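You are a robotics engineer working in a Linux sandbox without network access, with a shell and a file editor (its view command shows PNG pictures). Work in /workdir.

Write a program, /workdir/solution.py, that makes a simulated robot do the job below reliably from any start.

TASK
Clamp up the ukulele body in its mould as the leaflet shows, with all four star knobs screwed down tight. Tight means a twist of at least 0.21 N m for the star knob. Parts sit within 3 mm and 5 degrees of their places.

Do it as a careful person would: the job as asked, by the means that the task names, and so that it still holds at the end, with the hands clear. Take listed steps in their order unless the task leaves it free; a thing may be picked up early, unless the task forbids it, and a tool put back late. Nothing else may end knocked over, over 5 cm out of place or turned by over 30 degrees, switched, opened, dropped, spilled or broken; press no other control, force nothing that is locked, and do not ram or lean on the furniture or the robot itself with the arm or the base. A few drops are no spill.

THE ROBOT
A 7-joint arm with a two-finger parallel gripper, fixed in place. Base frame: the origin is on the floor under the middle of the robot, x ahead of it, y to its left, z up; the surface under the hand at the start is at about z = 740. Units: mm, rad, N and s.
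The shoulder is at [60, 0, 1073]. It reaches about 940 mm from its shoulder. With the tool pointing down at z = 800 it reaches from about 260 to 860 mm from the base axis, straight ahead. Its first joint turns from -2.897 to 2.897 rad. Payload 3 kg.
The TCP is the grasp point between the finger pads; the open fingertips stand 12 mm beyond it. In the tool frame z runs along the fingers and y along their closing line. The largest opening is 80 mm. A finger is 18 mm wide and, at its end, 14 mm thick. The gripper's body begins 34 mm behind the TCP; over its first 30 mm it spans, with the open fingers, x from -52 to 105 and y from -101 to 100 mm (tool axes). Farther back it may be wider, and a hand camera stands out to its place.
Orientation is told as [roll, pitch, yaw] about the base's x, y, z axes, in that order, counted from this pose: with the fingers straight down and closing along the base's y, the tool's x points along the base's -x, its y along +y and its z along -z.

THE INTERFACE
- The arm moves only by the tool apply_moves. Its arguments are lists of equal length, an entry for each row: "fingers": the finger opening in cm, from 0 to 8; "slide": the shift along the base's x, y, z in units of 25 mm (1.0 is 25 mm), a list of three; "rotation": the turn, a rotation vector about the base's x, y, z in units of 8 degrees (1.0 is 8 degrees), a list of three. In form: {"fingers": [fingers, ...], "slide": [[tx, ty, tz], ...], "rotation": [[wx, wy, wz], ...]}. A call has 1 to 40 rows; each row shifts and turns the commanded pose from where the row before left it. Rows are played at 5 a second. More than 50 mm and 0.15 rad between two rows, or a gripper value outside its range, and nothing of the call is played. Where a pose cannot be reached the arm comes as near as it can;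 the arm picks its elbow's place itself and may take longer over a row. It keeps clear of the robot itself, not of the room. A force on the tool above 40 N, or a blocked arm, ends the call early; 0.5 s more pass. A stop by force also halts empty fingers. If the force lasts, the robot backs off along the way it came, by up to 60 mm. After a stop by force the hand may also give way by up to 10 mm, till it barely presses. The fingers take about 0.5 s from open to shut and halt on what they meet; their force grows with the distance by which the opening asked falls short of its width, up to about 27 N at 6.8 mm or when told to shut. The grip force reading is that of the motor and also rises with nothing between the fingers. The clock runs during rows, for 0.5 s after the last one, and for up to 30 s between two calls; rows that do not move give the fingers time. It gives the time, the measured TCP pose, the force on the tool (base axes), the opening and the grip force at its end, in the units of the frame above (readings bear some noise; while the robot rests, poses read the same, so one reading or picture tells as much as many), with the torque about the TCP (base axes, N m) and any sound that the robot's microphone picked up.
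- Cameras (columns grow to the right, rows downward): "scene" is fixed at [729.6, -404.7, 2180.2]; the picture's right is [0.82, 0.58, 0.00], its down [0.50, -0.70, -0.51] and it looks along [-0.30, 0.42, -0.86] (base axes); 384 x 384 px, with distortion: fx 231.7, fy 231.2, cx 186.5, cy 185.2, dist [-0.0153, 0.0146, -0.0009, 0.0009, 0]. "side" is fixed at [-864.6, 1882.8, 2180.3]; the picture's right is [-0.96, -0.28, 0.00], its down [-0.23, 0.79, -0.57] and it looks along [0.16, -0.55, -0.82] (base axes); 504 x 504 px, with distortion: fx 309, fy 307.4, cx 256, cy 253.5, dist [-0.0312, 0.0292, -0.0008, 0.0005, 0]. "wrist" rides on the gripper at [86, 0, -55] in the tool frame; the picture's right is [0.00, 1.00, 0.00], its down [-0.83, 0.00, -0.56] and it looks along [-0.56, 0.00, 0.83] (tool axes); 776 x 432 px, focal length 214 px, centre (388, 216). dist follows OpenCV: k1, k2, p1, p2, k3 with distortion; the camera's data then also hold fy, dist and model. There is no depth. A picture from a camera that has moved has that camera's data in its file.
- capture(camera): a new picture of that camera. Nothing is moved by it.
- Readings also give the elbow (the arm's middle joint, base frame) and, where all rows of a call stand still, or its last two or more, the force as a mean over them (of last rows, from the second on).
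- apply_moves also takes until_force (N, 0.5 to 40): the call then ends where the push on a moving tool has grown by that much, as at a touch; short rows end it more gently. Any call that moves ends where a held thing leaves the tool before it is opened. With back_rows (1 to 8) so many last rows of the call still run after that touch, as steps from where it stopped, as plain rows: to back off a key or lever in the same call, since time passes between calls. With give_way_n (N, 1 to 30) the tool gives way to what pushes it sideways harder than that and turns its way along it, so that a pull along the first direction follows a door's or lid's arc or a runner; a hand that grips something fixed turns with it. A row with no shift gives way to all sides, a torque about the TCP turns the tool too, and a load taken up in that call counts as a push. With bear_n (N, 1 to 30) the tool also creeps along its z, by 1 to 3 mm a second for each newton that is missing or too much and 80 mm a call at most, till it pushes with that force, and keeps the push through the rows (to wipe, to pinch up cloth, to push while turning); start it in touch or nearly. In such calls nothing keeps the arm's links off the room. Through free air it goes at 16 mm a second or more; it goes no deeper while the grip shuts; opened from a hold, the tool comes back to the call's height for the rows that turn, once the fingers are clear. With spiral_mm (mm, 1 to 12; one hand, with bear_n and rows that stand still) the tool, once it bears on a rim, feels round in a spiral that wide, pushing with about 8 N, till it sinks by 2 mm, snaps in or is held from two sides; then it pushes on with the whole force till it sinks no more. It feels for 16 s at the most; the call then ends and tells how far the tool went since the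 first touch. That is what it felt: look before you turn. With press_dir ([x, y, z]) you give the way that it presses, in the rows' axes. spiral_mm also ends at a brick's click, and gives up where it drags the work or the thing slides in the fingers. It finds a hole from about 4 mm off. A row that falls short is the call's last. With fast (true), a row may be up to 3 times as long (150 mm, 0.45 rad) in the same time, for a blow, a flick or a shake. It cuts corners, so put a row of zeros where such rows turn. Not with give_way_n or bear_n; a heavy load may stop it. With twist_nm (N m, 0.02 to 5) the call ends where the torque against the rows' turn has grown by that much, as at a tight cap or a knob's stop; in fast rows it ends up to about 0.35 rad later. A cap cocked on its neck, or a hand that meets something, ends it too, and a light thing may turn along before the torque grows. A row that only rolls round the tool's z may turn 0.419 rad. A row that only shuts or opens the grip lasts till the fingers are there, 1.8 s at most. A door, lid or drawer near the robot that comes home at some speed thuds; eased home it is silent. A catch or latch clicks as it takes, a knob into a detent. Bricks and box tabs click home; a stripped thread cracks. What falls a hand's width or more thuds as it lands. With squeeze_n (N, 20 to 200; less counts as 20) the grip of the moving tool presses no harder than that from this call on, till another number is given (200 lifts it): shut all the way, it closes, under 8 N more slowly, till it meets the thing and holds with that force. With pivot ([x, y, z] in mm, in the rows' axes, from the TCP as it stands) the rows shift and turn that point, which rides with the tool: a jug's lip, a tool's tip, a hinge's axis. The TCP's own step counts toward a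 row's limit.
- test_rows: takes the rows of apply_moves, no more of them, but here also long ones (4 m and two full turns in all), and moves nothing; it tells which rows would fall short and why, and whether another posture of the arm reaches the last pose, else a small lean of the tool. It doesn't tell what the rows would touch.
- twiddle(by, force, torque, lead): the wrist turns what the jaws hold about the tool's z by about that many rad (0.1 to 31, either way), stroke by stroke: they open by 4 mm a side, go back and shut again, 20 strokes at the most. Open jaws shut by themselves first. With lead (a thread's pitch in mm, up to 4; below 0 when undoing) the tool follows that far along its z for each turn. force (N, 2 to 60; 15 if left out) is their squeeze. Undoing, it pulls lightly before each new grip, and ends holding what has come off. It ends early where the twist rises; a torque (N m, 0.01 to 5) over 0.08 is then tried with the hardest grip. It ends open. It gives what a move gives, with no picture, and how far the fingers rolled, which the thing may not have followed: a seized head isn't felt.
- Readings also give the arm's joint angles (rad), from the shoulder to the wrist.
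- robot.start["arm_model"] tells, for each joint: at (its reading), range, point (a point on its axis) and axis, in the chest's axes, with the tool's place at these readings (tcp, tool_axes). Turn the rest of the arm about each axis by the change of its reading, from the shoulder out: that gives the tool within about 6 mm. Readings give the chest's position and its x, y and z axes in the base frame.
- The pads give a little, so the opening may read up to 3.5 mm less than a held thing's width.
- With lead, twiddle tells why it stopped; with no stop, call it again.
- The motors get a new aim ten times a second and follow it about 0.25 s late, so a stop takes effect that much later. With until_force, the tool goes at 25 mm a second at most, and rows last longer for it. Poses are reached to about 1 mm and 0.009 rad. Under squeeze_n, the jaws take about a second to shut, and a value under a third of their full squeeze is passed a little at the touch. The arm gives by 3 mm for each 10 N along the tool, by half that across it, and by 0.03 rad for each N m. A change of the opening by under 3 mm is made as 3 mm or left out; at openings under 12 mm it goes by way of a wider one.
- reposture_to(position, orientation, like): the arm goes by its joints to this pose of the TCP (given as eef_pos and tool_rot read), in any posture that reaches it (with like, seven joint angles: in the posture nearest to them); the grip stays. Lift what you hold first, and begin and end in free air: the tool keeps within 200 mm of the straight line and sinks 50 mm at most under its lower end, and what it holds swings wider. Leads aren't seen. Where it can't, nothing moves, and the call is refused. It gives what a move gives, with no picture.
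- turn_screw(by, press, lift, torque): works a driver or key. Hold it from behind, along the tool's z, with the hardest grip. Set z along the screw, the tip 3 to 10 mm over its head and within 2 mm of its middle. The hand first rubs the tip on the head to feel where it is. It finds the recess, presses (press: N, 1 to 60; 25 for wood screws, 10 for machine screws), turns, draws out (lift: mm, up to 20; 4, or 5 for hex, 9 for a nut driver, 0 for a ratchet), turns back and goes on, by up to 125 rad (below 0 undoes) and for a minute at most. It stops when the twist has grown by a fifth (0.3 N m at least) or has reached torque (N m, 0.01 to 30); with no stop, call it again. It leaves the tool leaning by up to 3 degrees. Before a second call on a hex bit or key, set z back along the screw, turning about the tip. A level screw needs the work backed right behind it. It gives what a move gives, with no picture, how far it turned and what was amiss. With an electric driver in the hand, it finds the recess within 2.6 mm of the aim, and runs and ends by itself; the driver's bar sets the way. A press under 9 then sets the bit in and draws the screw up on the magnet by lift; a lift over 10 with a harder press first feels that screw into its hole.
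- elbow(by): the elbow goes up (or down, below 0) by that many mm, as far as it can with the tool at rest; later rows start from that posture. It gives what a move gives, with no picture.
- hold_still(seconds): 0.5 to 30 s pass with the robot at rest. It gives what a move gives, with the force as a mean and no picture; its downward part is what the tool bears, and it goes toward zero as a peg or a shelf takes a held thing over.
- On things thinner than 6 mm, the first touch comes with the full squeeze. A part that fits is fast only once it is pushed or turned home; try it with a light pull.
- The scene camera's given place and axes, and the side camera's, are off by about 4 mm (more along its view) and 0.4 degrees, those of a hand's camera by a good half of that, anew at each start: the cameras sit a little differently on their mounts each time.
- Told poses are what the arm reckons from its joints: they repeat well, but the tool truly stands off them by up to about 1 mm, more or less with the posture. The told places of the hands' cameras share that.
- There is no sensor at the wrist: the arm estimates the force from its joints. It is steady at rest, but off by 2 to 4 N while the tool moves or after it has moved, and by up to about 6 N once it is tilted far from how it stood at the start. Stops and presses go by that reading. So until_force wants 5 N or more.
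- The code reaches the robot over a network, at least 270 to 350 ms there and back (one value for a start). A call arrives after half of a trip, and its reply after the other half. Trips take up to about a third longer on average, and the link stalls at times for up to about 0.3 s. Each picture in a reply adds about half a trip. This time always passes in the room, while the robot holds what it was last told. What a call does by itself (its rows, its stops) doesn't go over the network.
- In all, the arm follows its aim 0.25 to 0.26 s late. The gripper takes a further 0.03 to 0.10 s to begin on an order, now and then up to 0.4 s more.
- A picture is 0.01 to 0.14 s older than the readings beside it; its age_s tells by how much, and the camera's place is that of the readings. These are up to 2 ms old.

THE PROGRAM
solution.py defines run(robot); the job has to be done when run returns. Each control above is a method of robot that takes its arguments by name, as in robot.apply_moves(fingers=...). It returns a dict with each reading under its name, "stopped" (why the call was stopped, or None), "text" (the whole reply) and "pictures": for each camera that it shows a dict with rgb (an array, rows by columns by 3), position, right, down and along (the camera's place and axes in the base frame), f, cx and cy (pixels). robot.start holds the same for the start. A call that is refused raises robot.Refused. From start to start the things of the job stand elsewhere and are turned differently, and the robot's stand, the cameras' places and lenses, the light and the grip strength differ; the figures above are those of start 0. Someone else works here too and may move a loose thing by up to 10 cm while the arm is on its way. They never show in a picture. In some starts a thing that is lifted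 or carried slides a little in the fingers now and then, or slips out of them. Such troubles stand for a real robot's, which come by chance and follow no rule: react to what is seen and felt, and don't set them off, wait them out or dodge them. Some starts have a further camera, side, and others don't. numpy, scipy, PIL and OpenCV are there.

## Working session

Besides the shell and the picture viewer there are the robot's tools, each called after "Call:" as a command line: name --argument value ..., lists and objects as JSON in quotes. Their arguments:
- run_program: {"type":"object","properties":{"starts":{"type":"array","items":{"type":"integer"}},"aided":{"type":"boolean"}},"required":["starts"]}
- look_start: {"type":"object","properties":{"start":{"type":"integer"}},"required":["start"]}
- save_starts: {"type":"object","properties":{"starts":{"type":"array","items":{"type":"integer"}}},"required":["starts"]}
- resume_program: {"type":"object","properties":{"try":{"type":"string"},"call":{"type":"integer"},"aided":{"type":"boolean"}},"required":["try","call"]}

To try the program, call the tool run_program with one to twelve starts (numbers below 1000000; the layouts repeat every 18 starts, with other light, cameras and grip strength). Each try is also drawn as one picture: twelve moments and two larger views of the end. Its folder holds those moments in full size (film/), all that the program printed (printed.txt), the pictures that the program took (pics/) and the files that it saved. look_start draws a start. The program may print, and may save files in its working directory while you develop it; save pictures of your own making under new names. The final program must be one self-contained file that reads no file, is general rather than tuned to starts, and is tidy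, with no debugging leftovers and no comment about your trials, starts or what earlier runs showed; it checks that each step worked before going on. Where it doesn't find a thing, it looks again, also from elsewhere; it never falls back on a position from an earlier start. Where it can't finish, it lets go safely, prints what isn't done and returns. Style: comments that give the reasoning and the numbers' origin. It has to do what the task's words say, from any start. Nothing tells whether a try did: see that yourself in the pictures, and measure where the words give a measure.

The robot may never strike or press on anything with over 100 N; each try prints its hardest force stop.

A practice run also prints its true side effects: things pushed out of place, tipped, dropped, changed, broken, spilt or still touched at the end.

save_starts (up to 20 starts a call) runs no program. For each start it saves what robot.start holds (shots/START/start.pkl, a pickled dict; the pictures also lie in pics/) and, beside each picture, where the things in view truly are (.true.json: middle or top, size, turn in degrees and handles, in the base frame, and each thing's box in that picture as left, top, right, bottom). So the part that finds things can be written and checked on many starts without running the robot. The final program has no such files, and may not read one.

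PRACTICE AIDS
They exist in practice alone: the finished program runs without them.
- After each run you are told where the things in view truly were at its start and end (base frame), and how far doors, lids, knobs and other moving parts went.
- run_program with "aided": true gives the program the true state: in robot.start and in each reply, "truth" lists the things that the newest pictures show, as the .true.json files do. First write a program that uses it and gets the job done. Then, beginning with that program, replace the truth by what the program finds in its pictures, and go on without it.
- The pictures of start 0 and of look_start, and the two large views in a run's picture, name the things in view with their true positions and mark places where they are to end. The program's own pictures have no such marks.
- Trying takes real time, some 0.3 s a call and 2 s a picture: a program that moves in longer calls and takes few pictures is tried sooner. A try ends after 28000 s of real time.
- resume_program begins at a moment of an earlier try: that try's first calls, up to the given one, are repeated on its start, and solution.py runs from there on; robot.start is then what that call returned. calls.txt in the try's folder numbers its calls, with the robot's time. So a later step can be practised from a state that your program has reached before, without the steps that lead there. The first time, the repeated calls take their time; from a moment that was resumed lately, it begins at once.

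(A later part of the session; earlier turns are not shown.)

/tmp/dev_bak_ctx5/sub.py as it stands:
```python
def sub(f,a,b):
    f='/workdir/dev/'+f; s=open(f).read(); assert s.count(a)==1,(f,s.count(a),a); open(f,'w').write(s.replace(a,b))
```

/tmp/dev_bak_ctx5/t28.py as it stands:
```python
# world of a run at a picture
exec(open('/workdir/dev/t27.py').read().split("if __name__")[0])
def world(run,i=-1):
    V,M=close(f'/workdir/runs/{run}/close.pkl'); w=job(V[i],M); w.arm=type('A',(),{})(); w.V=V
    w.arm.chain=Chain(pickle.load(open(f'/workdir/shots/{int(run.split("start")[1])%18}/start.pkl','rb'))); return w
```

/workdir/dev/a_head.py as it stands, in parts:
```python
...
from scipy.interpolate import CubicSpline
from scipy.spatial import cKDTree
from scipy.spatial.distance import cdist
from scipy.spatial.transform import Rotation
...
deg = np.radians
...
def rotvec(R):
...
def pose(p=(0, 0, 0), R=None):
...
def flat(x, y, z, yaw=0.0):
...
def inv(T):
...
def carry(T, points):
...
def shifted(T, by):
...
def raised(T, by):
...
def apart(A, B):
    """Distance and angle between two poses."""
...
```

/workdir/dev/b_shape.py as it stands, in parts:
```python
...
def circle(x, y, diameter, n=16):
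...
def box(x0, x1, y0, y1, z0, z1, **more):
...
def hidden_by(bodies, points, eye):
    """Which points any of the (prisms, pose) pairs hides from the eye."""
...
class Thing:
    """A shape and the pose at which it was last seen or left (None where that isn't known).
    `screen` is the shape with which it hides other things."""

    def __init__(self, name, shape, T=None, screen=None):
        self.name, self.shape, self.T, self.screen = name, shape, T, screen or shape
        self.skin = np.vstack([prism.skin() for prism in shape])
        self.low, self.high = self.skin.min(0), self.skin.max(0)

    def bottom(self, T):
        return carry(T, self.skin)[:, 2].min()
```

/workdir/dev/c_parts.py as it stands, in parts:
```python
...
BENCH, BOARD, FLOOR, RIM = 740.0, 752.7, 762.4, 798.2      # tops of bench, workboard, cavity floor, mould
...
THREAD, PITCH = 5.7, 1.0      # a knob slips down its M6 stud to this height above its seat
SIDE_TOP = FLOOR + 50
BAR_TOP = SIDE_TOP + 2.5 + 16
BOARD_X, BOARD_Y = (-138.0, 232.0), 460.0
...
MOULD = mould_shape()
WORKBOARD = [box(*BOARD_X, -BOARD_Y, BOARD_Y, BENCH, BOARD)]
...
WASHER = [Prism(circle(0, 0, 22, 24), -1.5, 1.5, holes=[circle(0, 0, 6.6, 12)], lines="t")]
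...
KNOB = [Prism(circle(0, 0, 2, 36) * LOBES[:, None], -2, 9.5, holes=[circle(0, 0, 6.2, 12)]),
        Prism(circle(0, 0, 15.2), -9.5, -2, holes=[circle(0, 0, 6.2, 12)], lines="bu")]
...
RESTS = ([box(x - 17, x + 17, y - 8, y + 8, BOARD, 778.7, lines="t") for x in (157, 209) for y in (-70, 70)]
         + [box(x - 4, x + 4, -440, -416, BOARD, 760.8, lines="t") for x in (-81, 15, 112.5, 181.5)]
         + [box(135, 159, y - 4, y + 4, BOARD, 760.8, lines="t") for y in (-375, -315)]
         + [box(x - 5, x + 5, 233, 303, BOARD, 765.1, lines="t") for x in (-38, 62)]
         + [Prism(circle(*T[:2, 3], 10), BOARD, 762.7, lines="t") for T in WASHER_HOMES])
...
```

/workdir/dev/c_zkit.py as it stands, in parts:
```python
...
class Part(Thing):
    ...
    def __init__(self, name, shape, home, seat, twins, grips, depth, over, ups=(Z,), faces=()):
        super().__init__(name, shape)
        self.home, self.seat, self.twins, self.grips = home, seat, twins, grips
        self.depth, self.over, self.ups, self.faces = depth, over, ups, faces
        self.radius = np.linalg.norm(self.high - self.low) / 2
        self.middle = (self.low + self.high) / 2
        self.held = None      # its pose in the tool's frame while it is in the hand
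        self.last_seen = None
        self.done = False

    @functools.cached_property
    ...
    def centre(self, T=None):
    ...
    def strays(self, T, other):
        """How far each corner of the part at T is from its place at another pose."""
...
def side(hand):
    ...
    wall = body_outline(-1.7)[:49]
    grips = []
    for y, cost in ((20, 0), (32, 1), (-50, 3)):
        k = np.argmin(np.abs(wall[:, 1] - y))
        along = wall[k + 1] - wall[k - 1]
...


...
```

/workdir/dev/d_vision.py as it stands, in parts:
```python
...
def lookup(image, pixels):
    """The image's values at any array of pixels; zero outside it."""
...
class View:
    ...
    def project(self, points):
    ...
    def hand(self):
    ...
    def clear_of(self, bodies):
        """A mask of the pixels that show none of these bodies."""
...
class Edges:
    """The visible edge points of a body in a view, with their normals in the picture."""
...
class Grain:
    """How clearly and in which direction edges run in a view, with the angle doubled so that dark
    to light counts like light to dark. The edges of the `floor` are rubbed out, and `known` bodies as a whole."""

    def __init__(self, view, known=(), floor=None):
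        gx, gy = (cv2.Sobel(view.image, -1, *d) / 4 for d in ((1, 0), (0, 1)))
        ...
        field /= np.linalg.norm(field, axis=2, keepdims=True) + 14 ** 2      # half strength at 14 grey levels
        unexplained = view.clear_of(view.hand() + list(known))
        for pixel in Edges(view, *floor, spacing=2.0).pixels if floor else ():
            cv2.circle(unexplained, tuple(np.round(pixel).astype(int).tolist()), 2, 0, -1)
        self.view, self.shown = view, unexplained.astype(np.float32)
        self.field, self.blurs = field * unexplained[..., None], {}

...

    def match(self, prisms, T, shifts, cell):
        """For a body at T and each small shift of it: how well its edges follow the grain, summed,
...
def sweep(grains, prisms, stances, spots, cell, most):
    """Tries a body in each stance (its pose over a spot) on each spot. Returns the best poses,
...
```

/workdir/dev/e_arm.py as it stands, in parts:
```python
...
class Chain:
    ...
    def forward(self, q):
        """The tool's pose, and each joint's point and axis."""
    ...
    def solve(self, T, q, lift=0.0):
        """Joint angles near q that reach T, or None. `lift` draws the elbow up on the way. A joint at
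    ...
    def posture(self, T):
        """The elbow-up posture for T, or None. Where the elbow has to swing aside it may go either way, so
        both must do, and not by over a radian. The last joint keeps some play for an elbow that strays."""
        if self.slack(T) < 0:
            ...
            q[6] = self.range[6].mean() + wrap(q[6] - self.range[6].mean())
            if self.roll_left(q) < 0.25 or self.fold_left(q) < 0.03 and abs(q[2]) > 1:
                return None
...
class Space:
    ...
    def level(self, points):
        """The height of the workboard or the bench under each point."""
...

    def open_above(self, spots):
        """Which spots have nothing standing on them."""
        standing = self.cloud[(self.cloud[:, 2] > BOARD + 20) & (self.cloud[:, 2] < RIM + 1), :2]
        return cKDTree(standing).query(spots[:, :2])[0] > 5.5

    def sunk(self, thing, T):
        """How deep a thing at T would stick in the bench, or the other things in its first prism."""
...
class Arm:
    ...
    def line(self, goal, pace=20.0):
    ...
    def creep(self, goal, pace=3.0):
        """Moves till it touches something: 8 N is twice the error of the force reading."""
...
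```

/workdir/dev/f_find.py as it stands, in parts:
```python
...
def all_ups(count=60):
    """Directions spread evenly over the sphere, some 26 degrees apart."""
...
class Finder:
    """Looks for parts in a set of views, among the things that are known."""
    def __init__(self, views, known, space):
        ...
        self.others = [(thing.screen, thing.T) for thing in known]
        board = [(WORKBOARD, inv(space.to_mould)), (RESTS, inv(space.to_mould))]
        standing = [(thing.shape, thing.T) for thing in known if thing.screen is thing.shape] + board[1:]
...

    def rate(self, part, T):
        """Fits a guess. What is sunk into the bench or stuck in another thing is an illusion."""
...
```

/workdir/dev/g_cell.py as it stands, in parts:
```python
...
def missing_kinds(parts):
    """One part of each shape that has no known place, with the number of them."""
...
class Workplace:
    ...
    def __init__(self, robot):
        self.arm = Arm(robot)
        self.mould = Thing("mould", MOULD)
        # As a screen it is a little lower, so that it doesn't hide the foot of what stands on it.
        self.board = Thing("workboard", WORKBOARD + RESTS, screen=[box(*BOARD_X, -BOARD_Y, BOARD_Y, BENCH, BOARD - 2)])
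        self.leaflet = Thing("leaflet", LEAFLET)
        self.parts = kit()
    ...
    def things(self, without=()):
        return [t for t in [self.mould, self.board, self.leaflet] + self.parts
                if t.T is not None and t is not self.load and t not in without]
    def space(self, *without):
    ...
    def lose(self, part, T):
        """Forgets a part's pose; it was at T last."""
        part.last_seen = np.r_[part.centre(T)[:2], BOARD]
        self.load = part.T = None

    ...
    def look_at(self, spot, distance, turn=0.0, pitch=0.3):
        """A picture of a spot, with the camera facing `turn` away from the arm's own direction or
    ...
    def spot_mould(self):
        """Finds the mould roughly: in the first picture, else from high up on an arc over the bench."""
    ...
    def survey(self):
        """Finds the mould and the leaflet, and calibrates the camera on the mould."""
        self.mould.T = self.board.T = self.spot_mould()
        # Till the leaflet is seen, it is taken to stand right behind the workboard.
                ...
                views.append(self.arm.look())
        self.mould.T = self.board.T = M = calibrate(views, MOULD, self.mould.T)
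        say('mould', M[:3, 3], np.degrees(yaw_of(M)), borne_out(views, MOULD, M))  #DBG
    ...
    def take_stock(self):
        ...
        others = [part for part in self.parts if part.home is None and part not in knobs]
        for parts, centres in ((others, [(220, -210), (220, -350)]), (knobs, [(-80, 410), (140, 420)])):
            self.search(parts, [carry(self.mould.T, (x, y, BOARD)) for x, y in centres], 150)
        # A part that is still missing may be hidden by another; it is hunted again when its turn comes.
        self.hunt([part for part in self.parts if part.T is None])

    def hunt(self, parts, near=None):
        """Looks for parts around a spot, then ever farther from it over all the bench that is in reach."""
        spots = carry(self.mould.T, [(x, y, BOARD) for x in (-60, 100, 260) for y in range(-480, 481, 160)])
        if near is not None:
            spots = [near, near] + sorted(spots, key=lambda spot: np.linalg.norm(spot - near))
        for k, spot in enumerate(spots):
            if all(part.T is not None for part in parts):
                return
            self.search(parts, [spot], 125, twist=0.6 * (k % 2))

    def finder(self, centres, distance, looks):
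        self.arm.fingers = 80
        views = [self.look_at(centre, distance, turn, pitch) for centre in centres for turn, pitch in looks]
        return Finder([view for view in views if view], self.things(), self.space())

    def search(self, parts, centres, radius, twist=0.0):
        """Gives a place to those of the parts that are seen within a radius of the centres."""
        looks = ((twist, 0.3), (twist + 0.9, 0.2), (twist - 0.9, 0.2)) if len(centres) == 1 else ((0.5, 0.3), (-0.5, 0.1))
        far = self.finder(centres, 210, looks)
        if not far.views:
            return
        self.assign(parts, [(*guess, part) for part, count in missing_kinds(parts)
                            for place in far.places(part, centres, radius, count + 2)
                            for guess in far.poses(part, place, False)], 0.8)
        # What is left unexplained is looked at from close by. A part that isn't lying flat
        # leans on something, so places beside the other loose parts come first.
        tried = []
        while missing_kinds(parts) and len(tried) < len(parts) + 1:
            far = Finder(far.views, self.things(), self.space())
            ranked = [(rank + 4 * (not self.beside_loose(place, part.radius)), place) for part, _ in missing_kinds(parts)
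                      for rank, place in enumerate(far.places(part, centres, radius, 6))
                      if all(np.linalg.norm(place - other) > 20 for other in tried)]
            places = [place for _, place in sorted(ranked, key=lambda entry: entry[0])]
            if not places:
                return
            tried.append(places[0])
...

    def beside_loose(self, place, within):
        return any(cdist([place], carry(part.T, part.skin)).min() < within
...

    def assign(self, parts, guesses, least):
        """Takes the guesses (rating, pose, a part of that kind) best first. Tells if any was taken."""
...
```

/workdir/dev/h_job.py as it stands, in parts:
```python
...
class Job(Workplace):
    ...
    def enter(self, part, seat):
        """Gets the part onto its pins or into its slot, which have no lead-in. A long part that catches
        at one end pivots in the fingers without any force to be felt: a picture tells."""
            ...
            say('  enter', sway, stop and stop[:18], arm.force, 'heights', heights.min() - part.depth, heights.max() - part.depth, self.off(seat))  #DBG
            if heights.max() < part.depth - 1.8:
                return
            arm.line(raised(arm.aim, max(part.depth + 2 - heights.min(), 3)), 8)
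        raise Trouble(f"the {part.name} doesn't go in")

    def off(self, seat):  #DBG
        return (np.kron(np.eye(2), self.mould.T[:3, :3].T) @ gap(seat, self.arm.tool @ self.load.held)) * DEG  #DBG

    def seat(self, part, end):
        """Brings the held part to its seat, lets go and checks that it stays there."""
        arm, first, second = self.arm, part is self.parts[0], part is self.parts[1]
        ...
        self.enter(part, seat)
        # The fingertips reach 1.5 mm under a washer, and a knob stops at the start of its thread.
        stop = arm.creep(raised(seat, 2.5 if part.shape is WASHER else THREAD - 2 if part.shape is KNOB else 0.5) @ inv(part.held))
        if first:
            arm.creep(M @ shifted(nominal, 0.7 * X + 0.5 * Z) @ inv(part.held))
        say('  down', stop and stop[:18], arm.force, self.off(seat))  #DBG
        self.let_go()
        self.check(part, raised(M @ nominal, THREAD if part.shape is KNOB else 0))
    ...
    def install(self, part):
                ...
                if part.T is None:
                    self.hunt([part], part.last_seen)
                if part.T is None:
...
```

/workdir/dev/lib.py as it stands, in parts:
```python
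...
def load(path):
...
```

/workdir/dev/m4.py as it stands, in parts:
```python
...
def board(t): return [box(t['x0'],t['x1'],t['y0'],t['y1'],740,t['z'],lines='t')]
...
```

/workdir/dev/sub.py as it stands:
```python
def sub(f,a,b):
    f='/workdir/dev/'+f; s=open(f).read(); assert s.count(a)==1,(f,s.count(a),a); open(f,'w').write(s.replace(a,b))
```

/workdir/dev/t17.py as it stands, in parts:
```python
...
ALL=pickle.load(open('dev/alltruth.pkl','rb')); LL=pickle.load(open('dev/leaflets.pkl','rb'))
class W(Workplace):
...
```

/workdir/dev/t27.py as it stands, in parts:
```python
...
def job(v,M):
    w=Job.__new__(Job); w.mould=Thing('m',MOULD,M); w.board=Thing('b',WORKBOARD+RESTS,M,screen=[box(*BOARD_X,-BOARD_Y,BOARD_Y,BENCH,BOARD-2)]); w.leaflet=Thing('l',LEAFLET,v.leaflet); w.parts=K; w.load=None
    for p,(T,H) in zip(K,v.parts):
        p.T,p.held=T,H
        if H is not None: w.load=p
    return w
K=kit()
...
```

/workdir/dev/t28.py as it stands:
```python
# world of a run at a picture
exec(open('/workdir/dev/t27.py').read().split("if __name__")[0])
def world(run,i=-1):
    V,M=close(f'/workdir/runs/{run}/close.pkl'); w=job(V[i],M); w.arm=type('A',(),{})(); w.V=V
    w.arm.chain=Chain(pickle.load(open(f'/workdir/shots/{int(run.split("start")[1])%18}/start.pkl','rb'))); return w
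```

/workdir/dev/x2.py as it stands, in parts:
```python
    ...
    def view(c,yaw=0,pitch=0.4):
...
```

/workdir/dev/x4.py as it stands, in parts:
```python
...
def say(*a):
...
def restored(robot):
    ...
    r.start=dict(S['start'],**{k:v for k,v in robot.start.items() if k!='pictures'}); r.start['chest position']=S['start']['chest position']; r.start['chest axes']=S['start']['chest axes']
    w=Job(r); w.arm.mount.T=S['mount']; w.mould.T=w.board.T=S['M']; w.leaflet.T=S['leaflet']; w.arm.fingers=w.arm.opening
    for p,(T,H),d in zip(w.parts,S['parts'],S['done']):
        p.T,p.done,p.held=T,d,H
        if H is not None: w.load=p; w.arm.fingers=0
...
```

View /workdir/v/a.png

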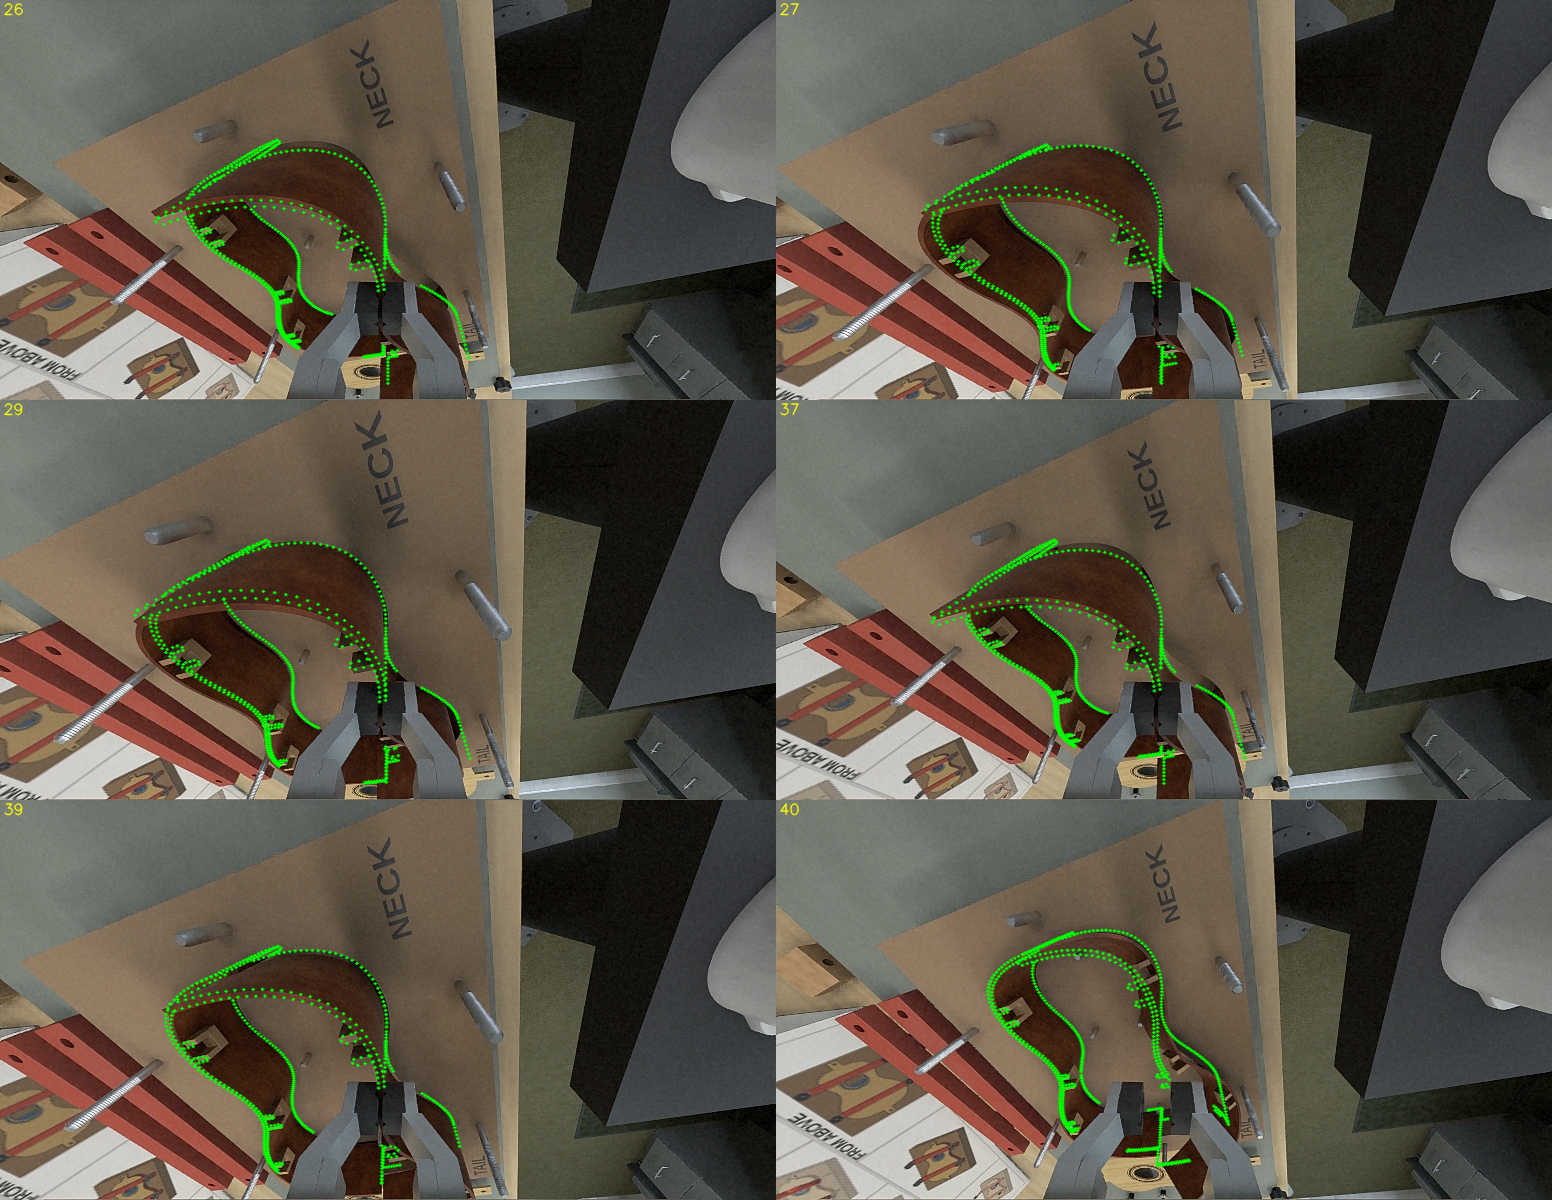

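```bash
cd /workdir; cat > dev/t36.py <<'E'
src=open('/workdir/dev/t17.py').read().split('for i in map')[0]; exec(src); exec(open('/workdir/dev/t28.py').read().split('\n',1)[1])
def corners(f,spots,size,h):
    tot,cnt=0,0
    for g in f.grains:
        v=g.view; P=spots+h*Z; px=v.project(P); depth=np.median(np.linalg.norm(P-v.eye,axis=1)); s=size*v.f/depth
        m=cv2.GaussianBlur(np.linalg.norm(g.field,axis=2),(0,0),s)-np.linalg.norm(cv2.GaussianBlur(g.field,(0,0),s),axis=2)
        sh=cv2.GaussianBlur(g.shown,(0,0),s)
        tot=tot+lookup(m,px); cnt=cnt+lookup(sh,px)
    return tot/(cnt+1)
def rank(f,cs,c,size,h):
    spots=f.spots(cs,150,5); in_sight=sum(~hidden_by(f.others,spots+15*Z,v.eye) for v in f.views); spots=spots[(2*in_sight>=len(f.views))&f.space.open_above(spots)]
    s=corners(f,spots,size,h); out=[]
    for j in range(8):
        b=s.argmax(); out.append((s[b],np.linalg.norm((spots[b]-c)[:2]))); s[np.linalg.norm(spots-spots[b],axis=1)<30]=0
    j=next((j for j,x in enumerate(out) if x[1]<22),9)
    return f'{j}({out[j][0]:.2f}/{out[1 if j==0 else 0][0]:.2f} d{out[j][1]:.0f})' if j<9 else '9'
PAR=((6,12),(10,12),(10,18),(14,15))
for run,k in (('025_start10',3),('025_start11',2),('026_start28',3)):
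    w=world(run,11); M=w.mould.T; c=carry(M,(272.7,-208.2,760) if k==3 else (288.2,-228.9,764))
    f=Finder(w.V[6:10],w.things(),w.space()); print(run,[rank(f,[carry(M,(x,y,BOARD)) for x,y in [(220,-210),(220,-350)]],c,*p) for p in PAR])
for i in (3,5,8,10,11,16,17,0,1):
    w=W(i); w.board.screen=[box(*BOARD_X,-BOARD_Y,BOARD_Y,BENCH,BOARD-2)]; D=pickle.load(open(f'v/stock{i}.pkl','rb')); M=w.mould.T
    for p,T in zip(w.parts,D['parts']): p.T=T
    for k,p in enumerate(w.parts):
        if p.home is not None: continue
        if p.T is None:
            tr=[t['centre'] for t in ALL[i] if t['name']==p.name and all(q.T is None or np.linalg.norm(q.centre()-t['centre'])>10 for q in w.parts)]
            if not tr: continue
            c=tr[0]
        elif i<2 and k in(3,18): c=p.centre()
        else: continue
        T=p.T; p.T=None
        f=Finder([w.V[j] for j in ((7,8,9) if k<5 else (12,13,14))],w.things(),w.space())
        cs=[carry(M,(x,y,BOARD)) for x,y in ([(220,-210),(220,-350)] if k<5 else [(-80,410),(140,420)])]
        print(i,p.name,[rank(f,cs,c,*q) for q in PAR]); p.T=T
E
python3 dev/t36.py
```

```text
025_start10 ['9', '0(0.23/0.18 d18)', '0(0.23/0.18 d20)', '0(0.21/0.17 d16)']
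025_start11 ['1(0.18/0.26 d17)', '1(0.16/0.25 d9)', '1(0.17/0.23 d17)', '1(0.17/0.23 d9)']
026_start28 ['0(0.26/0.16 d18)', '0(0.24/0.18 d18)', '0(0.23/0.17 d20)', '0(0.20/0.16 d18)']
3 star knob ['0(0.28/0.26 d15)', '0(0.26/0.23 d15)', '0(0.26/0.23 d16)', '0(0.23/0.21 d16)']
5 star knob ['0(0.48/0.21 d3)', '0(0.45/0.28 d5)', '0(0.45/0.21 d3)', '0(0.39/0.26 d6)']
8 waist spreader ['4(0.17/0.30 d14)', '9', '9', '9']
10 tail block ['0(0.41/0.36 d21)', '0(0.38/0.30 d17)', '0(0.37/0.29 d18)', '0(0.33/0.25 d16)']
11 neck block ['2(0.16/0.28 d2)', '2(0.16/0.27 d2)', '2(0.16/0.28 d7)', '2(0.16/0.23 d4)']
16 star knob ['0(0.29/0.23 d7)', '0(0.32/0.20 d3)', '0(0.31/0.20 d7)', '0(0.29/0.21 d3)']
17 star knob ['0(0.45/0.24 d9)', '0(0.42/0.23 d9)', '0(0.42/0.21 d4)', '0(0.34/0.18 d4)']
0 tail block ['9', '7(0.16/0.33 d9)', '9', '4(0.18/0.30 d9)']
0 star knob ['0(0.32/0.22 d9)', '0(0.31/0.20 d7)', '0(0.32/0.19 d2)', '0(0.29/0.20 d7)']
1 tail block ['9', '7(0.13/0.27 d11)', '6(0.13/0.27 d6)', '5(0.13/0.25 d17)']
1 star knob ['0(0.51/0.28 d15)', '0(0.45/0.27 d5)', '0(0.46/0.32 d5)', '0(0.40/0.23 d1)']
```

```bash
cd /workdir; grep -B3 -A3 "left the tool\|slipped\|is gone" runs/*/log.txt | grep -v guesses | cut -c1-240 | head -50; grep -l "left the tool" runs/*/printed.txt runs/*/calls.txt
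```

```text
runs/017_start12/log.txt-    ~~~~~~~~~~^^^^^^
runs/017_start12/log.txt-  File "solution.py", line 932, in glide
runs/017_start12/log.txt-    raise Trouble(stopped or "the arm didn't get where it was sent")
runs/017_start12/log.txt:<run_path>.Trouble: stopped in row 4: the held thing left the tool; the commanded pose is now the measured one
runs/017_start12/log.txt-
--
runs/024_start4/log.txt-[88 c408 506s] plan star knob stops 0 cost 1.44 grip [0. 0. 8.] [-0. -1. -0.] tilt [0. 0.]
runs/024_start4/log.txt-[89 c411 509s]   refit star knob [-0.18 -0.15  1.15  0.11 -0.34 -0.27] 0.91
runs/024_start4/log.txt-[89 c414 511s]   gripped 25.7 [-1.7  0.9  0.5] [ 0.14  0.26  0.25 -0.34 -0.03  0.07]
runs/024_start4/log.txt:[89 c416 514s]    STOP apply_moves stopped in row 4: the held thing left the tool; the commanded pose is now the measured one [506.2, 445.6, 872.2] [0.4, 0.2, -1.1]
runs/024_start4/log.txt:[89 c416 514s] TROUBLE a part slipped from the fingers 0.0 [-70.54 425.68 872.2 ] 73.0] | chest axes: [[1.0, 0.0, 0.0], [0.0, 1.0, 0.0], [0.0, 0.0, 1.0]] | stopped in row 4: the held thing left the tool; the commande
runs/024_start4/log.txt-[92 c425 528s] found star knob 0.85 at [-70.  430.8 762.2] up [ 0. -0.  1.] x [0.81 0.58 0.  ]
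runs/024_start4/log.txt-[92 c425 528s] plan star knob stops 0 cost 1.44 grip [0. 0. 8.] [-0. -1. -0.] tilt [0. 0.]
--
runs/025_start10/log.txt-[157 c531 1315s] plan waist spreader stops 2 cost 7.95 grip [-26.02  11.42   0.  ] [0. 0. 1.] tilt [45. 45.]
runs/025_start10/log.txt-[158 c534 1319s]   refit waist spreader [-0.89 -0.61 -1.44  1.78 -1.15 -0.08] 0.97
runs/025_start10/log.txt-[158 c537 1320s]   gripped 23.7 [ 0.  -1.7  0.2] [-0.11 -0.45 -0.01  0.25 -0.09 -0.05]
runs/025_start10/log.txt:[158 c539 1327s]    STOP apply_moves stopped in row 28: the held thing left the tool; the commanded pose is now the measured one [528.7, 134.2, 856.9] [0.0, -0.8, 0.7]
runs/025_start10/log.txt:[158 c539 1327s] TROUBLE a part slipped from the fingers 0.0 [  -9.59 -299.27  856.9 ] 3.0] | chest axes: [[1.0, 0.0, 0.0], [0.0, 1.0, 0.0], [0.0, 0.0, 1.0]] | stopped in row 28: the held thing left the tool; the co
runs/025_start10/log.txt-[161 c548 1337s] found waist spreader 0.95 at [   2.8 -308.3  762. ] up [ 0.  1. -0.] x [ 0.87 -0.5   0.  ]
runs/025_start10/log.txt-[161 c548 1344s] plan waist spreader stops 2 cost 8.04 grip [-26.02  11.42   0.  ] [0. 0. 1.] tilt [45. 45.]
runs/017_start12/printed.txt
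```

```bash
cd /workdir; cat > /tmp/e6.py <<'E'
exec(open('/workdir/dev/sub.py').read())
sub('e_arm.py','''    def open_above(self, spots):
        """Which spots have nothing standing on them."""
        standing = self.cloud[(self.cloud[:, 2] > BOARD + 20) & (self.cloud[:, 2] < RIM + 1), :2]
        return cKDTree(standing).query(spots[:, :2])[0] > 5.5

''','')
sub('a_head.py','from scipy.spatial import cKDTree\n','')
sub('b_shape.py','''    `screen` is the shape with which it hides other things."""

    def __init__(self, name, shape, T=None, screen=None):
        self.name, self.shape, self.T, self.screen = name, shape, T, screen or shape
''','''    `screen` is the shape with which it hides other things; it is `done` when it is in its final place."""

    def __init__(self, name, shape, T=None, screen=None, done=False):
        self.name, self.shape, self.T, self.done = name, shape, T, done
        self.screen = shape if screen is None else screen
''')
sub('c_zkit.py','''        self.last_seen = None
        self.done = False
''','''        self.last_seen = None      # its pose before it went missing
''')
sub('d_vision.py','''The edges of the `floor` are rubbed out, and `known` bodies as a whole."""

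    def __init__(self, view, known=(), floor=None):''','''Known bodies are rubbed out: the `standing` ones as a whole,
    and only the edges of the `floor`, on which other things may lie."""

    def __init__(self, view, standing=(), floor=()):''')
sub('d_vision.py','''        unexplained = view.clear_of(view.hand() + list(known))
        for pixel in Edges(view, *floor, spacing=2.0).pixels if floor else ():
            cv2.circle(unexplained, tuple(np.round(pixel).astype(int).tolist()), 2, 0, -1)
''','''        unexplained = view.clear_of(view.hand() + list(standing))
        for k, (prisms, T) in enumerate(floor):
            for pixel in Edges(view, prisms, T, floor[:k] + floor[k + 1:], 1.5).pixels:
                cv2.circle(unexplained, tuple(np.round(pixel).astype(int).tolist()), 2, 0, -1)
''')
sub('d_vision.py','''    def match(self, prisms''','''    def corners(self, points, size):
        """How much the edges within `size` mm of each point run in more than one direction, as those of a
        thing do and those of wood grain or a shadow's border don't; and how much of that patch is in sight."""
        sigma = size * self.view.f / np.median(np.linalg.norm(points - self.view.eye, axis=1))
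        strength, field, shown = (lookup(cv2.GaussianBlur(image, (0, 0), sigma), self.view.project(points))
                                  for image in (np.linalg.norm(self.field, axis=2), self.field, self.shown))
        return strength - np.linalg.norm(field, axis=1), shown

    def match(self, prisms''')
s=open('/workdir/dev/f_find.py').read()
a=s.index("        board = [(WORKBOARD"); b=s.index("    def rate(self")
s=s[:a]+'''        floor, standing = ([(t.shape, t.T) for t in known if t.done == done] for done in (True, False))
        self.grains = [Grain(view, standing, floor) for view in views]

    def spots(self, centres, radius, cell):
        """Places to lie on, a cell apart within a radius of the centres: on the bench, and at each level of the
        work in the mould. Those that most views don't see are left out."""
        xy = np.array(centres)[:, :2]
        (x0, y0), (x1, y1) = xy.min(0) - radius, xy.max(0) + radius + 1
        spots = np.mgrid[x0:x1:cell, y0:y1:cell, 0:1].reshape(3, -1).T
        spots = spots[cdist(spots[:, :2], xy).min(1) <= radius]
        on_mould = np.all(np.abs(carry(self.space.to_mould, spots)[:, :2]) < MOULD[0].high[:2], 1)
        spots = np.vstack([(spots + self.space.level(spots)[:, None] * Z)[~on_mould]]
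                          + [spots[on_mould] + z * Z for z in (FLOOR, RIM, SIDE_TOP + 1, BAR_TOP)])
        return spots[2 * sum(~hidden_by(self.others, spots + 15 * Z, view.eye) for view in self.views) >= len(self.views)]

    def places(self, part, centres, radius, most):
        """The likeliest places of a part that lies flat, by a coarse sweep."""
        cell, places = np.clip(part.radius / 8, 4, 6.5), []
        stances = part.stances(part.ups, 1.7 * cell / part.radius)
        for T in sweep(self.grains, part.shape, stances, self.spots(centres, radius, cell), cell, 8 * most):
            if all(np.linalg.norm(part.centre(T) - place) > 20 for place in places):
                places.append(part.centre(T))
        return places[:most]

    def oddities(self, centres, radius, most):
        """The places where most looks like an unknown thing, whatever its shape and slant."""
        points, places = self.spots(centres, radius, 5) + 12 * Z, []
        if len(points):
            corners, shown = np.sum([grain.corners(points, 10) for grain in self.grains], 0)
            score = corners / (shown + 1)
            while len(places) < most and score.max() > 0.12:      # bare bench stays under that
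                places.append(points[score.argmax()])
                score[np.linalg.norm(points - places[-1], axis=1) < 30] = 0
        return places

    def poses(self, part, place, leaning):
        """(rating, pose) of a part near a place: lying flat, or leaning any way and perhaps on top of something."""
        cell = np.clip(part.radius / 20, 2.5, 5) * (1.4 if leaning else 1)
        spots, step = self.spots([place], 8 * cell, cell), 1.7 * cell / part.radius
        if leaning:
            spots, stances = np.vstack([spots, spots + cell * Z]), part.stances(all_ups(), max(step, deg(15)))
        else:
            stances = part.stances(part.ups, step)
        return [self.rate(part, T) for T in sweep(self.grains, part.shape, stances, spots, cell, 8 if leaning else 4)]

'''+s[b:]
open('/workdir/dev/f_find.py','w').write(s)
sub('g_cell.py','''        self.mould = Thing("mould", MOULD)
        # As a screen it is a little lower, so that it doesn't hide the foot of what stands on it.
        self.board = Thing("workboard", WORKBOARD + RESTS, screen=[box(*BOARD_X, -BOARD_Y, BOARD_Y, BENCH, BOARD - 2)])
''','''        self.mould, self.rests = Thing("mould", MOULD, done=True), Thing("rests", RESTS, screen=[])
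        # As a screen it is a little lower, so that it doesn't hide the foot of what stands on it.
        self.board = Thing("workboard", WORKBOARD, screen=[box(*BOARD_X, -BOARD_Y, BOARD_Y, BENCH, BOARD - 2)], done=True)
''')
sub('g_cell.py','[self.mould, self.board, self.leaflet]','[self.mould, self.board, self.rests, self.leaflet]')
sub('g_cell.py','self.mould.T = self.board.T = self.spot_mould()','self.mould.T = self.board.T = self.rests.T = self.spot_mould()')
sub('g_cell.py','self.mould.T = self.board.T = M =','self.mould.T = self.board.T = self.rests.T = M =')
sub('g_cell.py','''        part.last_seen = np.r_[part.centre(T)[:2], BOARD]
        self.load = part.T = None''','''        part.last_seen, part.T, self.load = T, None, None''')
s=open('/workdir/dev/g_cell.py').read()
a=s.index("        for parts, centres in ((others"); b=s.index("    def beside_loose")
s=s[:a]+'''        for parts, centres in ((others, [(220, -210), (220, -350)]), (knobs, [(-80, 410), (140, 420)])):
            centres = [carry(self.mould.T, (x, y, BOARD)) for x, y in centres]
            # A part that is still missing then may be hidden by another; it is hunted when its turn comes.
            for part in parts:
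                part.last_seen = pose(np.mean(centres, 0))
            self.search(parts, centres, 150)

    def hunt(self, part):
        """Looks for a part where it was last, then ever farther from there over all the bench that is in reach."""
        near = part.centre(part.last_seen) * [1, 1, 0]
        near[2] = RIM if np.linalg.norm(near - self.mould.T[:3, 3]) < 170 else BOARD
        spots = carry(self.mould.T, [(x, y, BOARD) for x in (-60, 100, 260) for y in range(-480, 481, 160)])
        for k, spot in enumerate([near, near] + sorted(spots, key=lambda spot: np.linalg.norm(spot - near))):
            say('hunt', part.name, k, carry(inv(self.mould.T), spot))  #DBG
            if k > 6: return  #DBG
            self.search([part], [spot], 125, twist=0.6 * (k % 2))
            if part.T is not None:
                return

    def finder(self, centres, distance, looks):
        self.arm.fingers = 80
        views = [self.look_at(centre, distance, turn, pitch) for centre in centres for turn, pitch in looks]
        return Finder([view for view in views if view], self.things(), self.space())

    def search(self, parts, centres, radius, twist=0.0):
        """Gives a place to those of the parts that are seen within a radius of the centres."""
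        looks = ((twist, 0.3), (twist + 0.9, 0.2), (twist - 0.9, 0.2)) if len(centres) == 1 else ((0.5, 0.3), (-0.5, 0.1))
        far = self.finder(centres, 210, looks)
        if not far.views:
            return
        guesses = [(*guess, part) for part, count in missing_kinds(parts)
                   for place in far.places(part, centres, radius, count + 2) for guess in far.poses(part, place, False)]
        self.assign(parts, guesses + [(*far.rate(part, part.last_seen), part) for part in parts if part.T is None], 0.8)
        # What is left unexplained is looked at from close by. A part that isn't lying flat
        # leans on something, so places beside the other loose parts come first.
        tried = []
        while missing_kinds(parts) and len(tried) < len(parts) + 2:
            far = Finder(far.views, self.things(), self.space())
            lists = [far.oddities(centres, radius, 4)] + [far.places(part, centres, radius, 3) for part, _ in missing_kinds(parts)]
            ranked = [(rank + 3 * (not self.beside_loose(place, 30)), place) for places in lists
                      for rank, place in enumerate(places) if all(np.linalg.norm(place - other) > 20 for other in tried)]
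            if not ranked:
                return
            place = min(ranked, key=lambda entry: entry[0])[1]
            tried.append(place)
            say('closer look', carry(inv(self.mould.T), place))  #DBG
            near = self.finder([place], 150, ((twist + 0.7, 0.45), (twist - 0.7, 0.15)))
            for leaning in (False, True) if near.views else ():
                if self.assign(parts, [(*guess, part) for part, _ in missing_kinds(parts)
                                       for guess in near.poses(part, place, leaning)], self.SURE if leaning else 0.82):
                    break

'''+s[b:]
open('/workdir/dev/g_cell.py','w').write(s)
sub('h_job.py','self.hunt([part], part.last_seen)','self.hunt(part)')
sub('x4.py','w.mould.T=w.board.T=S','w.mould.T=w.board.T=w.rests.T=S')
sub('x4.py',"p.T,p.done,p.held=T,d,H","p.T,p.done,p.held=T,d,H; p.last_seen=w.mould.T@flat(0,420 if p.shape is KNOB else -280,BOARD)")
# seating
sub('c_zkit.py','((20, 0), (32, 1), (-50, 3))','((20, 0), (32, 2), (-50, 20))')
sub('e_arm.py','abs(q[2]) > 1:','abs(q[2]) > 1.25:')
sub('e_arm.py','''both must do, and not by over a radian. The''','''both must do, and not by over 1.25 rad. The''')
sub('h_job.py','''            if heights.max() < part.depth - 1.8:
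                return
            arm.line(raised(arm.aim, max(part.depth + 2 - heights.min(), 3)), 8)
''','''            if heights.max() < part.depth - 1.8:
                # The fingertips reach 1.5 mm under a washer, and a knob stops at the start of its thread.
                end = raised(seat, 2.5 if part.shape is WASHER else THREAD - 2 if part.shape is KNOB else 0.5) @ inv(part.held)
                stop = arm.creep(end)
                say('  down', stop and stop[:18], arm.force, self.off(seat))  #DBG
                if apart(end, arm.tool)[0] < 4:
                    return
                heights = part.strays(arm.tool @ part.held, seat)[:, 2]
            arm.line(raised(arm.aim, max(part.depth + 2 - heights.min(), 3)), 8)
''')
sub('h_job.py','''        # The fingertips reach 1.5 mm under a washer, and a knob stops at the start of its thread.
        stop = arm.creep(raised(seat, 2.5 if part.shape is WASHER else THREAD - 2 if part.shape is KNOB else 0.5) @ inv(part.held))
        if first:
            arm.creep(M @ shifted(nominal, 0.7 * X + 0.5 * Z) @ inv(part.held))
        say('  down', stop and stop[:18], arm.force, self.off(seat))  #DBG
''','''        if first:
            arm.creep(M @ shifted(nominal, 0.7 * X + 0.5 * Z) @ inv(part.held))
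''')
sub('h_job.py','''        """Gets the part onto its pins or into its slot, which have no lead-in. A long''','''        """Gets the part down its pins or into its slot, which have no lead-in. A long''')
for f in ('t17.py','t19.py','t27.py'):
    s=open('/workdir/dev/'+f).read()
    import re
    s=s.replace("Thing('m',MOULD,M)","Thing('m',MOULD,M,done=True)")
    s=re.sub(r"(\w)\.board=Thing\('b',WORKBOARD\+RESTS,M.*?\); (\w)\.leaflet",r"\1.board=Thing('b',WORKBOARD,M,screen=[box(*BOARD_X,-BOARD_Y,BOARD_Y,BENCH,BOARD-2)],done=True); \1.rests=Thing('r',RESTS,M,screen=[]); \1.leaflet",s)
    s=s.replace("p.T,p.held=T,H\n","p.T,p.held=T,H; p.done=v.done[K.index(p)]\n")
    open('/workdir/dev/'+f,'w').write(s)
E
python3 /tmp/e6.py; cat > dev/t36.py <<'E'
src=open('/workdir/dev/t17.py').read().split('for i in map')[0]; exec(src); exec(open('/workdir/dev/t28.py').read().split('\n',1)[1])
def rank(w,f,p,cs,c):
    lists=[f.oddities(cs,150,4),f.places(p,cs,150,3)]
    R=sorted([(r+3*(not w.beside_loose(x,30)),np.linalg.norm((x-c)[:2])) for L in lists for r,x in enumerate(L)],key=lambda e:e[0])
    return [[int(np.linalg.norm((x-c)[:2])) for x in L] for L in lists], next((j for j,e in enumerate(R) if e[1]<24),9)
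if sys.argv[1]=='r':
  for run,k in (('025_start10',3),('025_start11',2),('026_start28',3)):
    w=world(run,11); M=w.mould.T; c=carry(M,(272.7,-208.2,760) if k==3 else (288.2,-228.9,764))
    f=Finder(w.V[6:10],w.things(),w.space()); print(run,rank(w,f,w.parts[k],[carry(M,(x,y,BOARD)) for x,y in [(220,-210),(220,-350)]],c))
for i in map(int,sys.argv[2:]):
    w=W(i); D=pickle.load(open(f'v/stock{i}.pkl','rb')); M=w.mould.T
    for p,T in zip(w.parts,D['parts']): p.T=T
    for k,p in enumerate(w.parts):
        if p.home is not None: continue
        if p.T is None:
            tr=[t['centre'] for t in ALL[i] if t['name']==p.name and all(q.T is None or np.linalg.norm(q.centre()-t['centre'])>10 for q in w.parts)]
            if not tr: continue
            c=tr[0]
        elif i<2 and k in(3,18): c=p.centre()
        else: continue
        T=p.T; p.T=None
        f=Finder([w.V[j] for j in ((7,8,9) if k<5 else (12,13,14))],w.things(),w.space())
        cs=[carry(M,(x,y,BOARD)) for x,y in ([(220,-210),(220,-350)] if k<5 else [(-80,410),(140,420)])]
        print(i,p.name,rank(w,f,p,cs,c)); p.T=T
E
(python3 dev/t36.py r 0 1 > /tmp/o1 2>&1 & python3 dev/t36.py n 3 5 8 10 11 16 17 > /tmp/o2 2>&1; wait); cat /tmp/o1 /tmp/o2; python3 dev/t19.py 12 8
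```

```text
025_start10 ([[17, 24, 177, 131], [151, 197, 166]], 0)
025_start11 ([[24, 174, 9, 181], [187, 181, 1]], 4)
026_start28 ([[17, 177, 24, 161], [197, 154, 216]], 0)
0 tail block ([[23, 32, 110, 52], [12, 11, 167]], 0)
0 star knob ([[7, 100, 24, 22], [3, 90, 149]], 3)
1 tail block ([[29, 26, 25, 225], [2, 107, 268]], 2)
1 star knob ([[4, 25, 31, 199], [2, 243, 198]], 1)
3 star knob ([[15, 20, 348, 199], [0, 306, 346]], 2)
5 star knob ([[5, 24, 206, 37], [3, 201, 22]], 0)
8 waist spreader ([[44, 45, 312, 51], [6, 301, 360]], 1)
10 tail block ([[16, 19, 41, 132], [31, 186, 7]], 0)
11 neck block ([[29, 156, 184, 1], [5, 206, 172]], 1)
16 star knob ([[2, 28, 217, 30], [3, 97, 317]], 2)
17 star knob ([[9, 179, 21, 21], [3, 118, 174]], 2)
12  bent s:0 c22.9 t[0 0] 0s; medium:0 c5.6 t[0 0] 1s; washer:0 c6.1 t[18 18] 0s; washer:0 c5.9 t[18 18] 1s; star k:0 c5.8 t[24 24] 1s; star k:0 c7.1 t[0 0] 1s;
8  tail b:0 c8.4 t[24 24] 1s; medium:0 c5.6 t[0 0] 1s; clamp :None c3.4 t[8 8] 11s; washer:0 c5.9 t[18 18] 0s; washer:0 c6.3 t[18 18] 0s; star k:3 c22.5 t[36 36] 33s; star k:0 c7.0 t[0 0] 1s; star k:0 c4.9 t[53  0] 1s; star k:2 c13.5 t[5 1] 9s;
```

```bash
cd /workdir; cat > /tmp/e7.py <<'E'
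exec(open('/workdir/dev/sub.py').read())
s=open('/workdir/dev/g_cell.py').read()
a=s.index("    def beside_loose"); b=s.index("    def assign")
open('/workdir/dev/g_cell.py','w').write(s[:a]+s[b:])
sub('g_cell.py','''        # What is left unexplained is looked at from close by. A part that isn't lying flat
        # leans on something, so places beside the other loose parts come first.
''','''        # What is left unexplained is looked at from close by.
''')
sub('g_cell.py','''            ranked = [(rank + 3 * (not self.beside_loose(place, 30)), place) for places in lists
                      for rank, place in enumerate(places) if all(np.linalg.norm(place - other) > 20 for other in tried)]
            if not ranked:
                return
            place = min(ranked, key=lambda entry: entry[0])[1]
''','''            place = next((place for places in itertools.zip_longest(*lists) for place in places
                          if place is not None and all(np.linalg.norm(place - other) > 20 for other in tried)), None)
            if place is None:
                return
''')
E
python3 /tmp/e7.py; cat > /tmp/a.py <<'E'
exec(open('/workdir/dev/t19.py').read().split("if __name__")[0])
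for i in (0,12,8):
  w=W(i); p=w.parts[1]; c=w.arm.chain
  for g in p.grips[:4]:
    for z in (0,55):
        T=raised(w.mould.T@p.seat@g.T,z); out=[]
        for swing in (.3,-.3):
            bearing=np.arctan2(T[1,3],T[0,3]-60); q=np.array([bearing-swing,.4,swing,1.8,0,.94,0]); q[6]=rotvec(c.forward(q)[0][:3,:3].T@T[:3,:3])[2]
            q=c.solve(T,q,.5); out.append(q)
        print(i,g.T[:2,3],z,*out)
E
python3 /tmp/a.py; grep -h "side" runs/025_start0/log.txt | cut -c1-150 | head -20
```

```text
0 [-70.81  20.5 ] 0 None None
0 [-70.81  20.5 ] 55 [-0.38 -0.34  0.68  3.02  0.5   0.44 -2.31] [ 0.65 -0.34 -0.67  3.02 -0.5   0.44 -1.64]
0 [-70.81  20.5 ] 0 None None
0 [-70.81  20.5 ] 55 [-0.38 -0.34  0.67  3.02  0.5   0.44  0.84] [ 0.65 -0.34 -0.67  3.02 -0.5   0.44  1.5 ]
0 [-77.46  33.09] 0 None [ 1.4  -0.06 -1.35  3.02 -0.43  0.15 -1.52]
0 [-77.46  33.09] 55 [-0.46 -0.39  0.85  3.02  0.67  0.49 -2.25] [ 0.83 -0.39 -0.85  3.02 -0.67  0.48 -1.36]
0 [-77.46  33.09] 0 None [ 1.4  -0.06 -1.35  3.02 -0.43  0.15  1.62]
0 [-77.46  33.09] 55 [-0.46 -0.39  0.85  3.02  0.67  0.48  0.89] [ 0.82 -0.39 -0.85  3.02 -0.67  0.48  1.78]
12 [-70.81  20.5 ] 0 None None
12 [-70.81  20.5 ] 55 [-0.62 -0.36  0.77  3.02  0.59  0.46 -2.53] [ 0.56 -0.36 -0.77  3.02 -0.59  0.46 -1.75]
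12 [-70.81  20.5 ] 0 None None
12 [-70.81  20.5 ] 55 [-0.62 -0.36  0.78  3.02  0.59  0.46  0.61] [ 0.56 -0.37 -0.78  3.02 -0.6   0.46  1.4 ]
12 [-77.46  33.09] 0 [-1.24 -0.09  1.44  3.02  0.59  0.17 -2.37] [ 1.27 -0.09 -1.44  3.02 -0.6   0.16 -1.57]
12 [-77.46  33.09] 55 [-0.72 -0.45  0.97  3.02  0.79  0.53 -2.49] [ 0.74 -0.45 -0.97  3.02 -0.79  0.53 -1.45]
12 [-77.46  33.09] 0 [-1.25 -0.09  1.45  3.02  0.6   0.17  0.76] [ 1.27 -0.09 -1.44  3.02 -0.6   0.17  1.58]
12 [-77.46  33.09] 55 [-0.72 -0.45  0.98  3.02  0.8   0.53  0.64] [ 0.74 -0.46 -0.98  3.02 -0.8   0.53  1.7 ]
8 [-70.81  20.5 ] 0 [ 0.15  0.01  0.14  2.99 -0.    0.15 -1.81] [ 0.44  0.01 -0.14  2.99  0.    0.15 -1.81]
8 [-70.81  20.5 ] 55 [ 0.14 -0.26  0.2   3.01  0.13  0.39 -1.9 ] [ 0.45 -0.26 -0.2   3.01 -0.13  0.39 -1.72]
8 [-70.81  20.5 ] 0 [ 0.15  0.01  0.14  2.99 -0.01  0.15  1.33] [ 0.44  0.01 -0.14  2.99  0.01  0.15  1.33]
8 [-70.81  20.5 ] 55 [ 0.14 -0.26  0.2   3.01  0.13  0.39  1.24] [ 0.45 -0.26 -0.2   3.01 -0.13  0.39  1.42]
8 [-77.46  33.09] 0 [ 0.2   0.    0.14  3.   -0.    0.14 -1.64] [ 0.49  0.   -0.14  3.    0.    0.14 -1.64]
8 [-77.46  33.09] 55 [ 0.19 -0.27  0.2   3.01  0.14  0.39 -1.73] [ 0.5  -0.27 -0.2   3.01 -0.14  0.39 -1.55]
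8 [-77.46  33.09] 0 [ 0.2   0.    0.14  2.99 -0.    0.15  1.5 ] [ 0.49  0.   -0.14  2.99  0.    0.15  1.5 ]
8 [-77.46  33.09] 55 [ 0.19 -0.27  0.2   3.01  0.14  0.39  1.41] [ 0.5  -0.27 -0.2   3.01 -0.14  0.39  1.59]
[14 c42 130s] plan bent side stops 0 cost 1.37 grip [70.81 20.5  26.5 ] [-0.86  0.51 -0.  ] tilt [0. 0.]
[15 c46 136s]   refit bent side [-1.5  -0.41 -0.83 -0.45  1.44  0.1 ] 0.08
[15 c46 136s] TROUBLE the bent side isn't where it was 13.3 [  20.8  -371.49  853.4 ] 2.314, -0.047, 0.531, -0.169] | elbow: [181.0, -122.0, 1350.9] |
[18 c55 158s] found bent side 0.96 at [ -31.9 -300.6  777.7] up [ 0. -0.  1.] x [-0.02 -1.    0.  ]
[18 c55 159s] plan bent side stops 0 cost 1.36 grip [70.81 20.5  26.5 ] [-0.86  0.51 -0.  ] tilt [0. 0.]
[19 c58 162s]   refit bent side [ 0.1   0.09  0.49 -0.07 -0.14  0.08] 0.93
[22 c75 178s]   refit bent side [ 0.11  0.22 -0.44 -0.03 -0.05 -0.1 ] 0.9
[22 c75 178s]   refit bent side [-0.32  0.47 -1.61 -0.08 -0.3  -0.31] 0.9
[22 c75 178s] == bent side 0.9 0.9 [ 0.11  0.22 -0.44 -0.03 -0.05 -0.1 ] [ 0.16  0.23 -0.62  0.   -0.15 -0.09]
[22 c75 178s] plan bent side stops 0 cost 4.33 grip [-53.61 -47.22  26.5 ] [-0.95  0.32  0.  ] tilt [0. 0.]
[23 c78 180s]   refit bent side [-0.41  0.21  0.75 -0.22  0.   -0.16] 0.94
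[26 c96 197s]   refit bent side [ 0.66 -0.02 -0.01 -0.04  0.02 -0.24] 0.84
[26 c96 197s]   refit bent side [-0.01 -0.08 -1.04 -0.18  0.21  0.01] 0.86
[26 c96 197s] == bent side 0.84 0.86 [ 0.66 -0.02 -0.01 -0.04  0.02 -0.24] [ 0.67 -0.1  -0.01 -0.11  0.05 -0.32]
```

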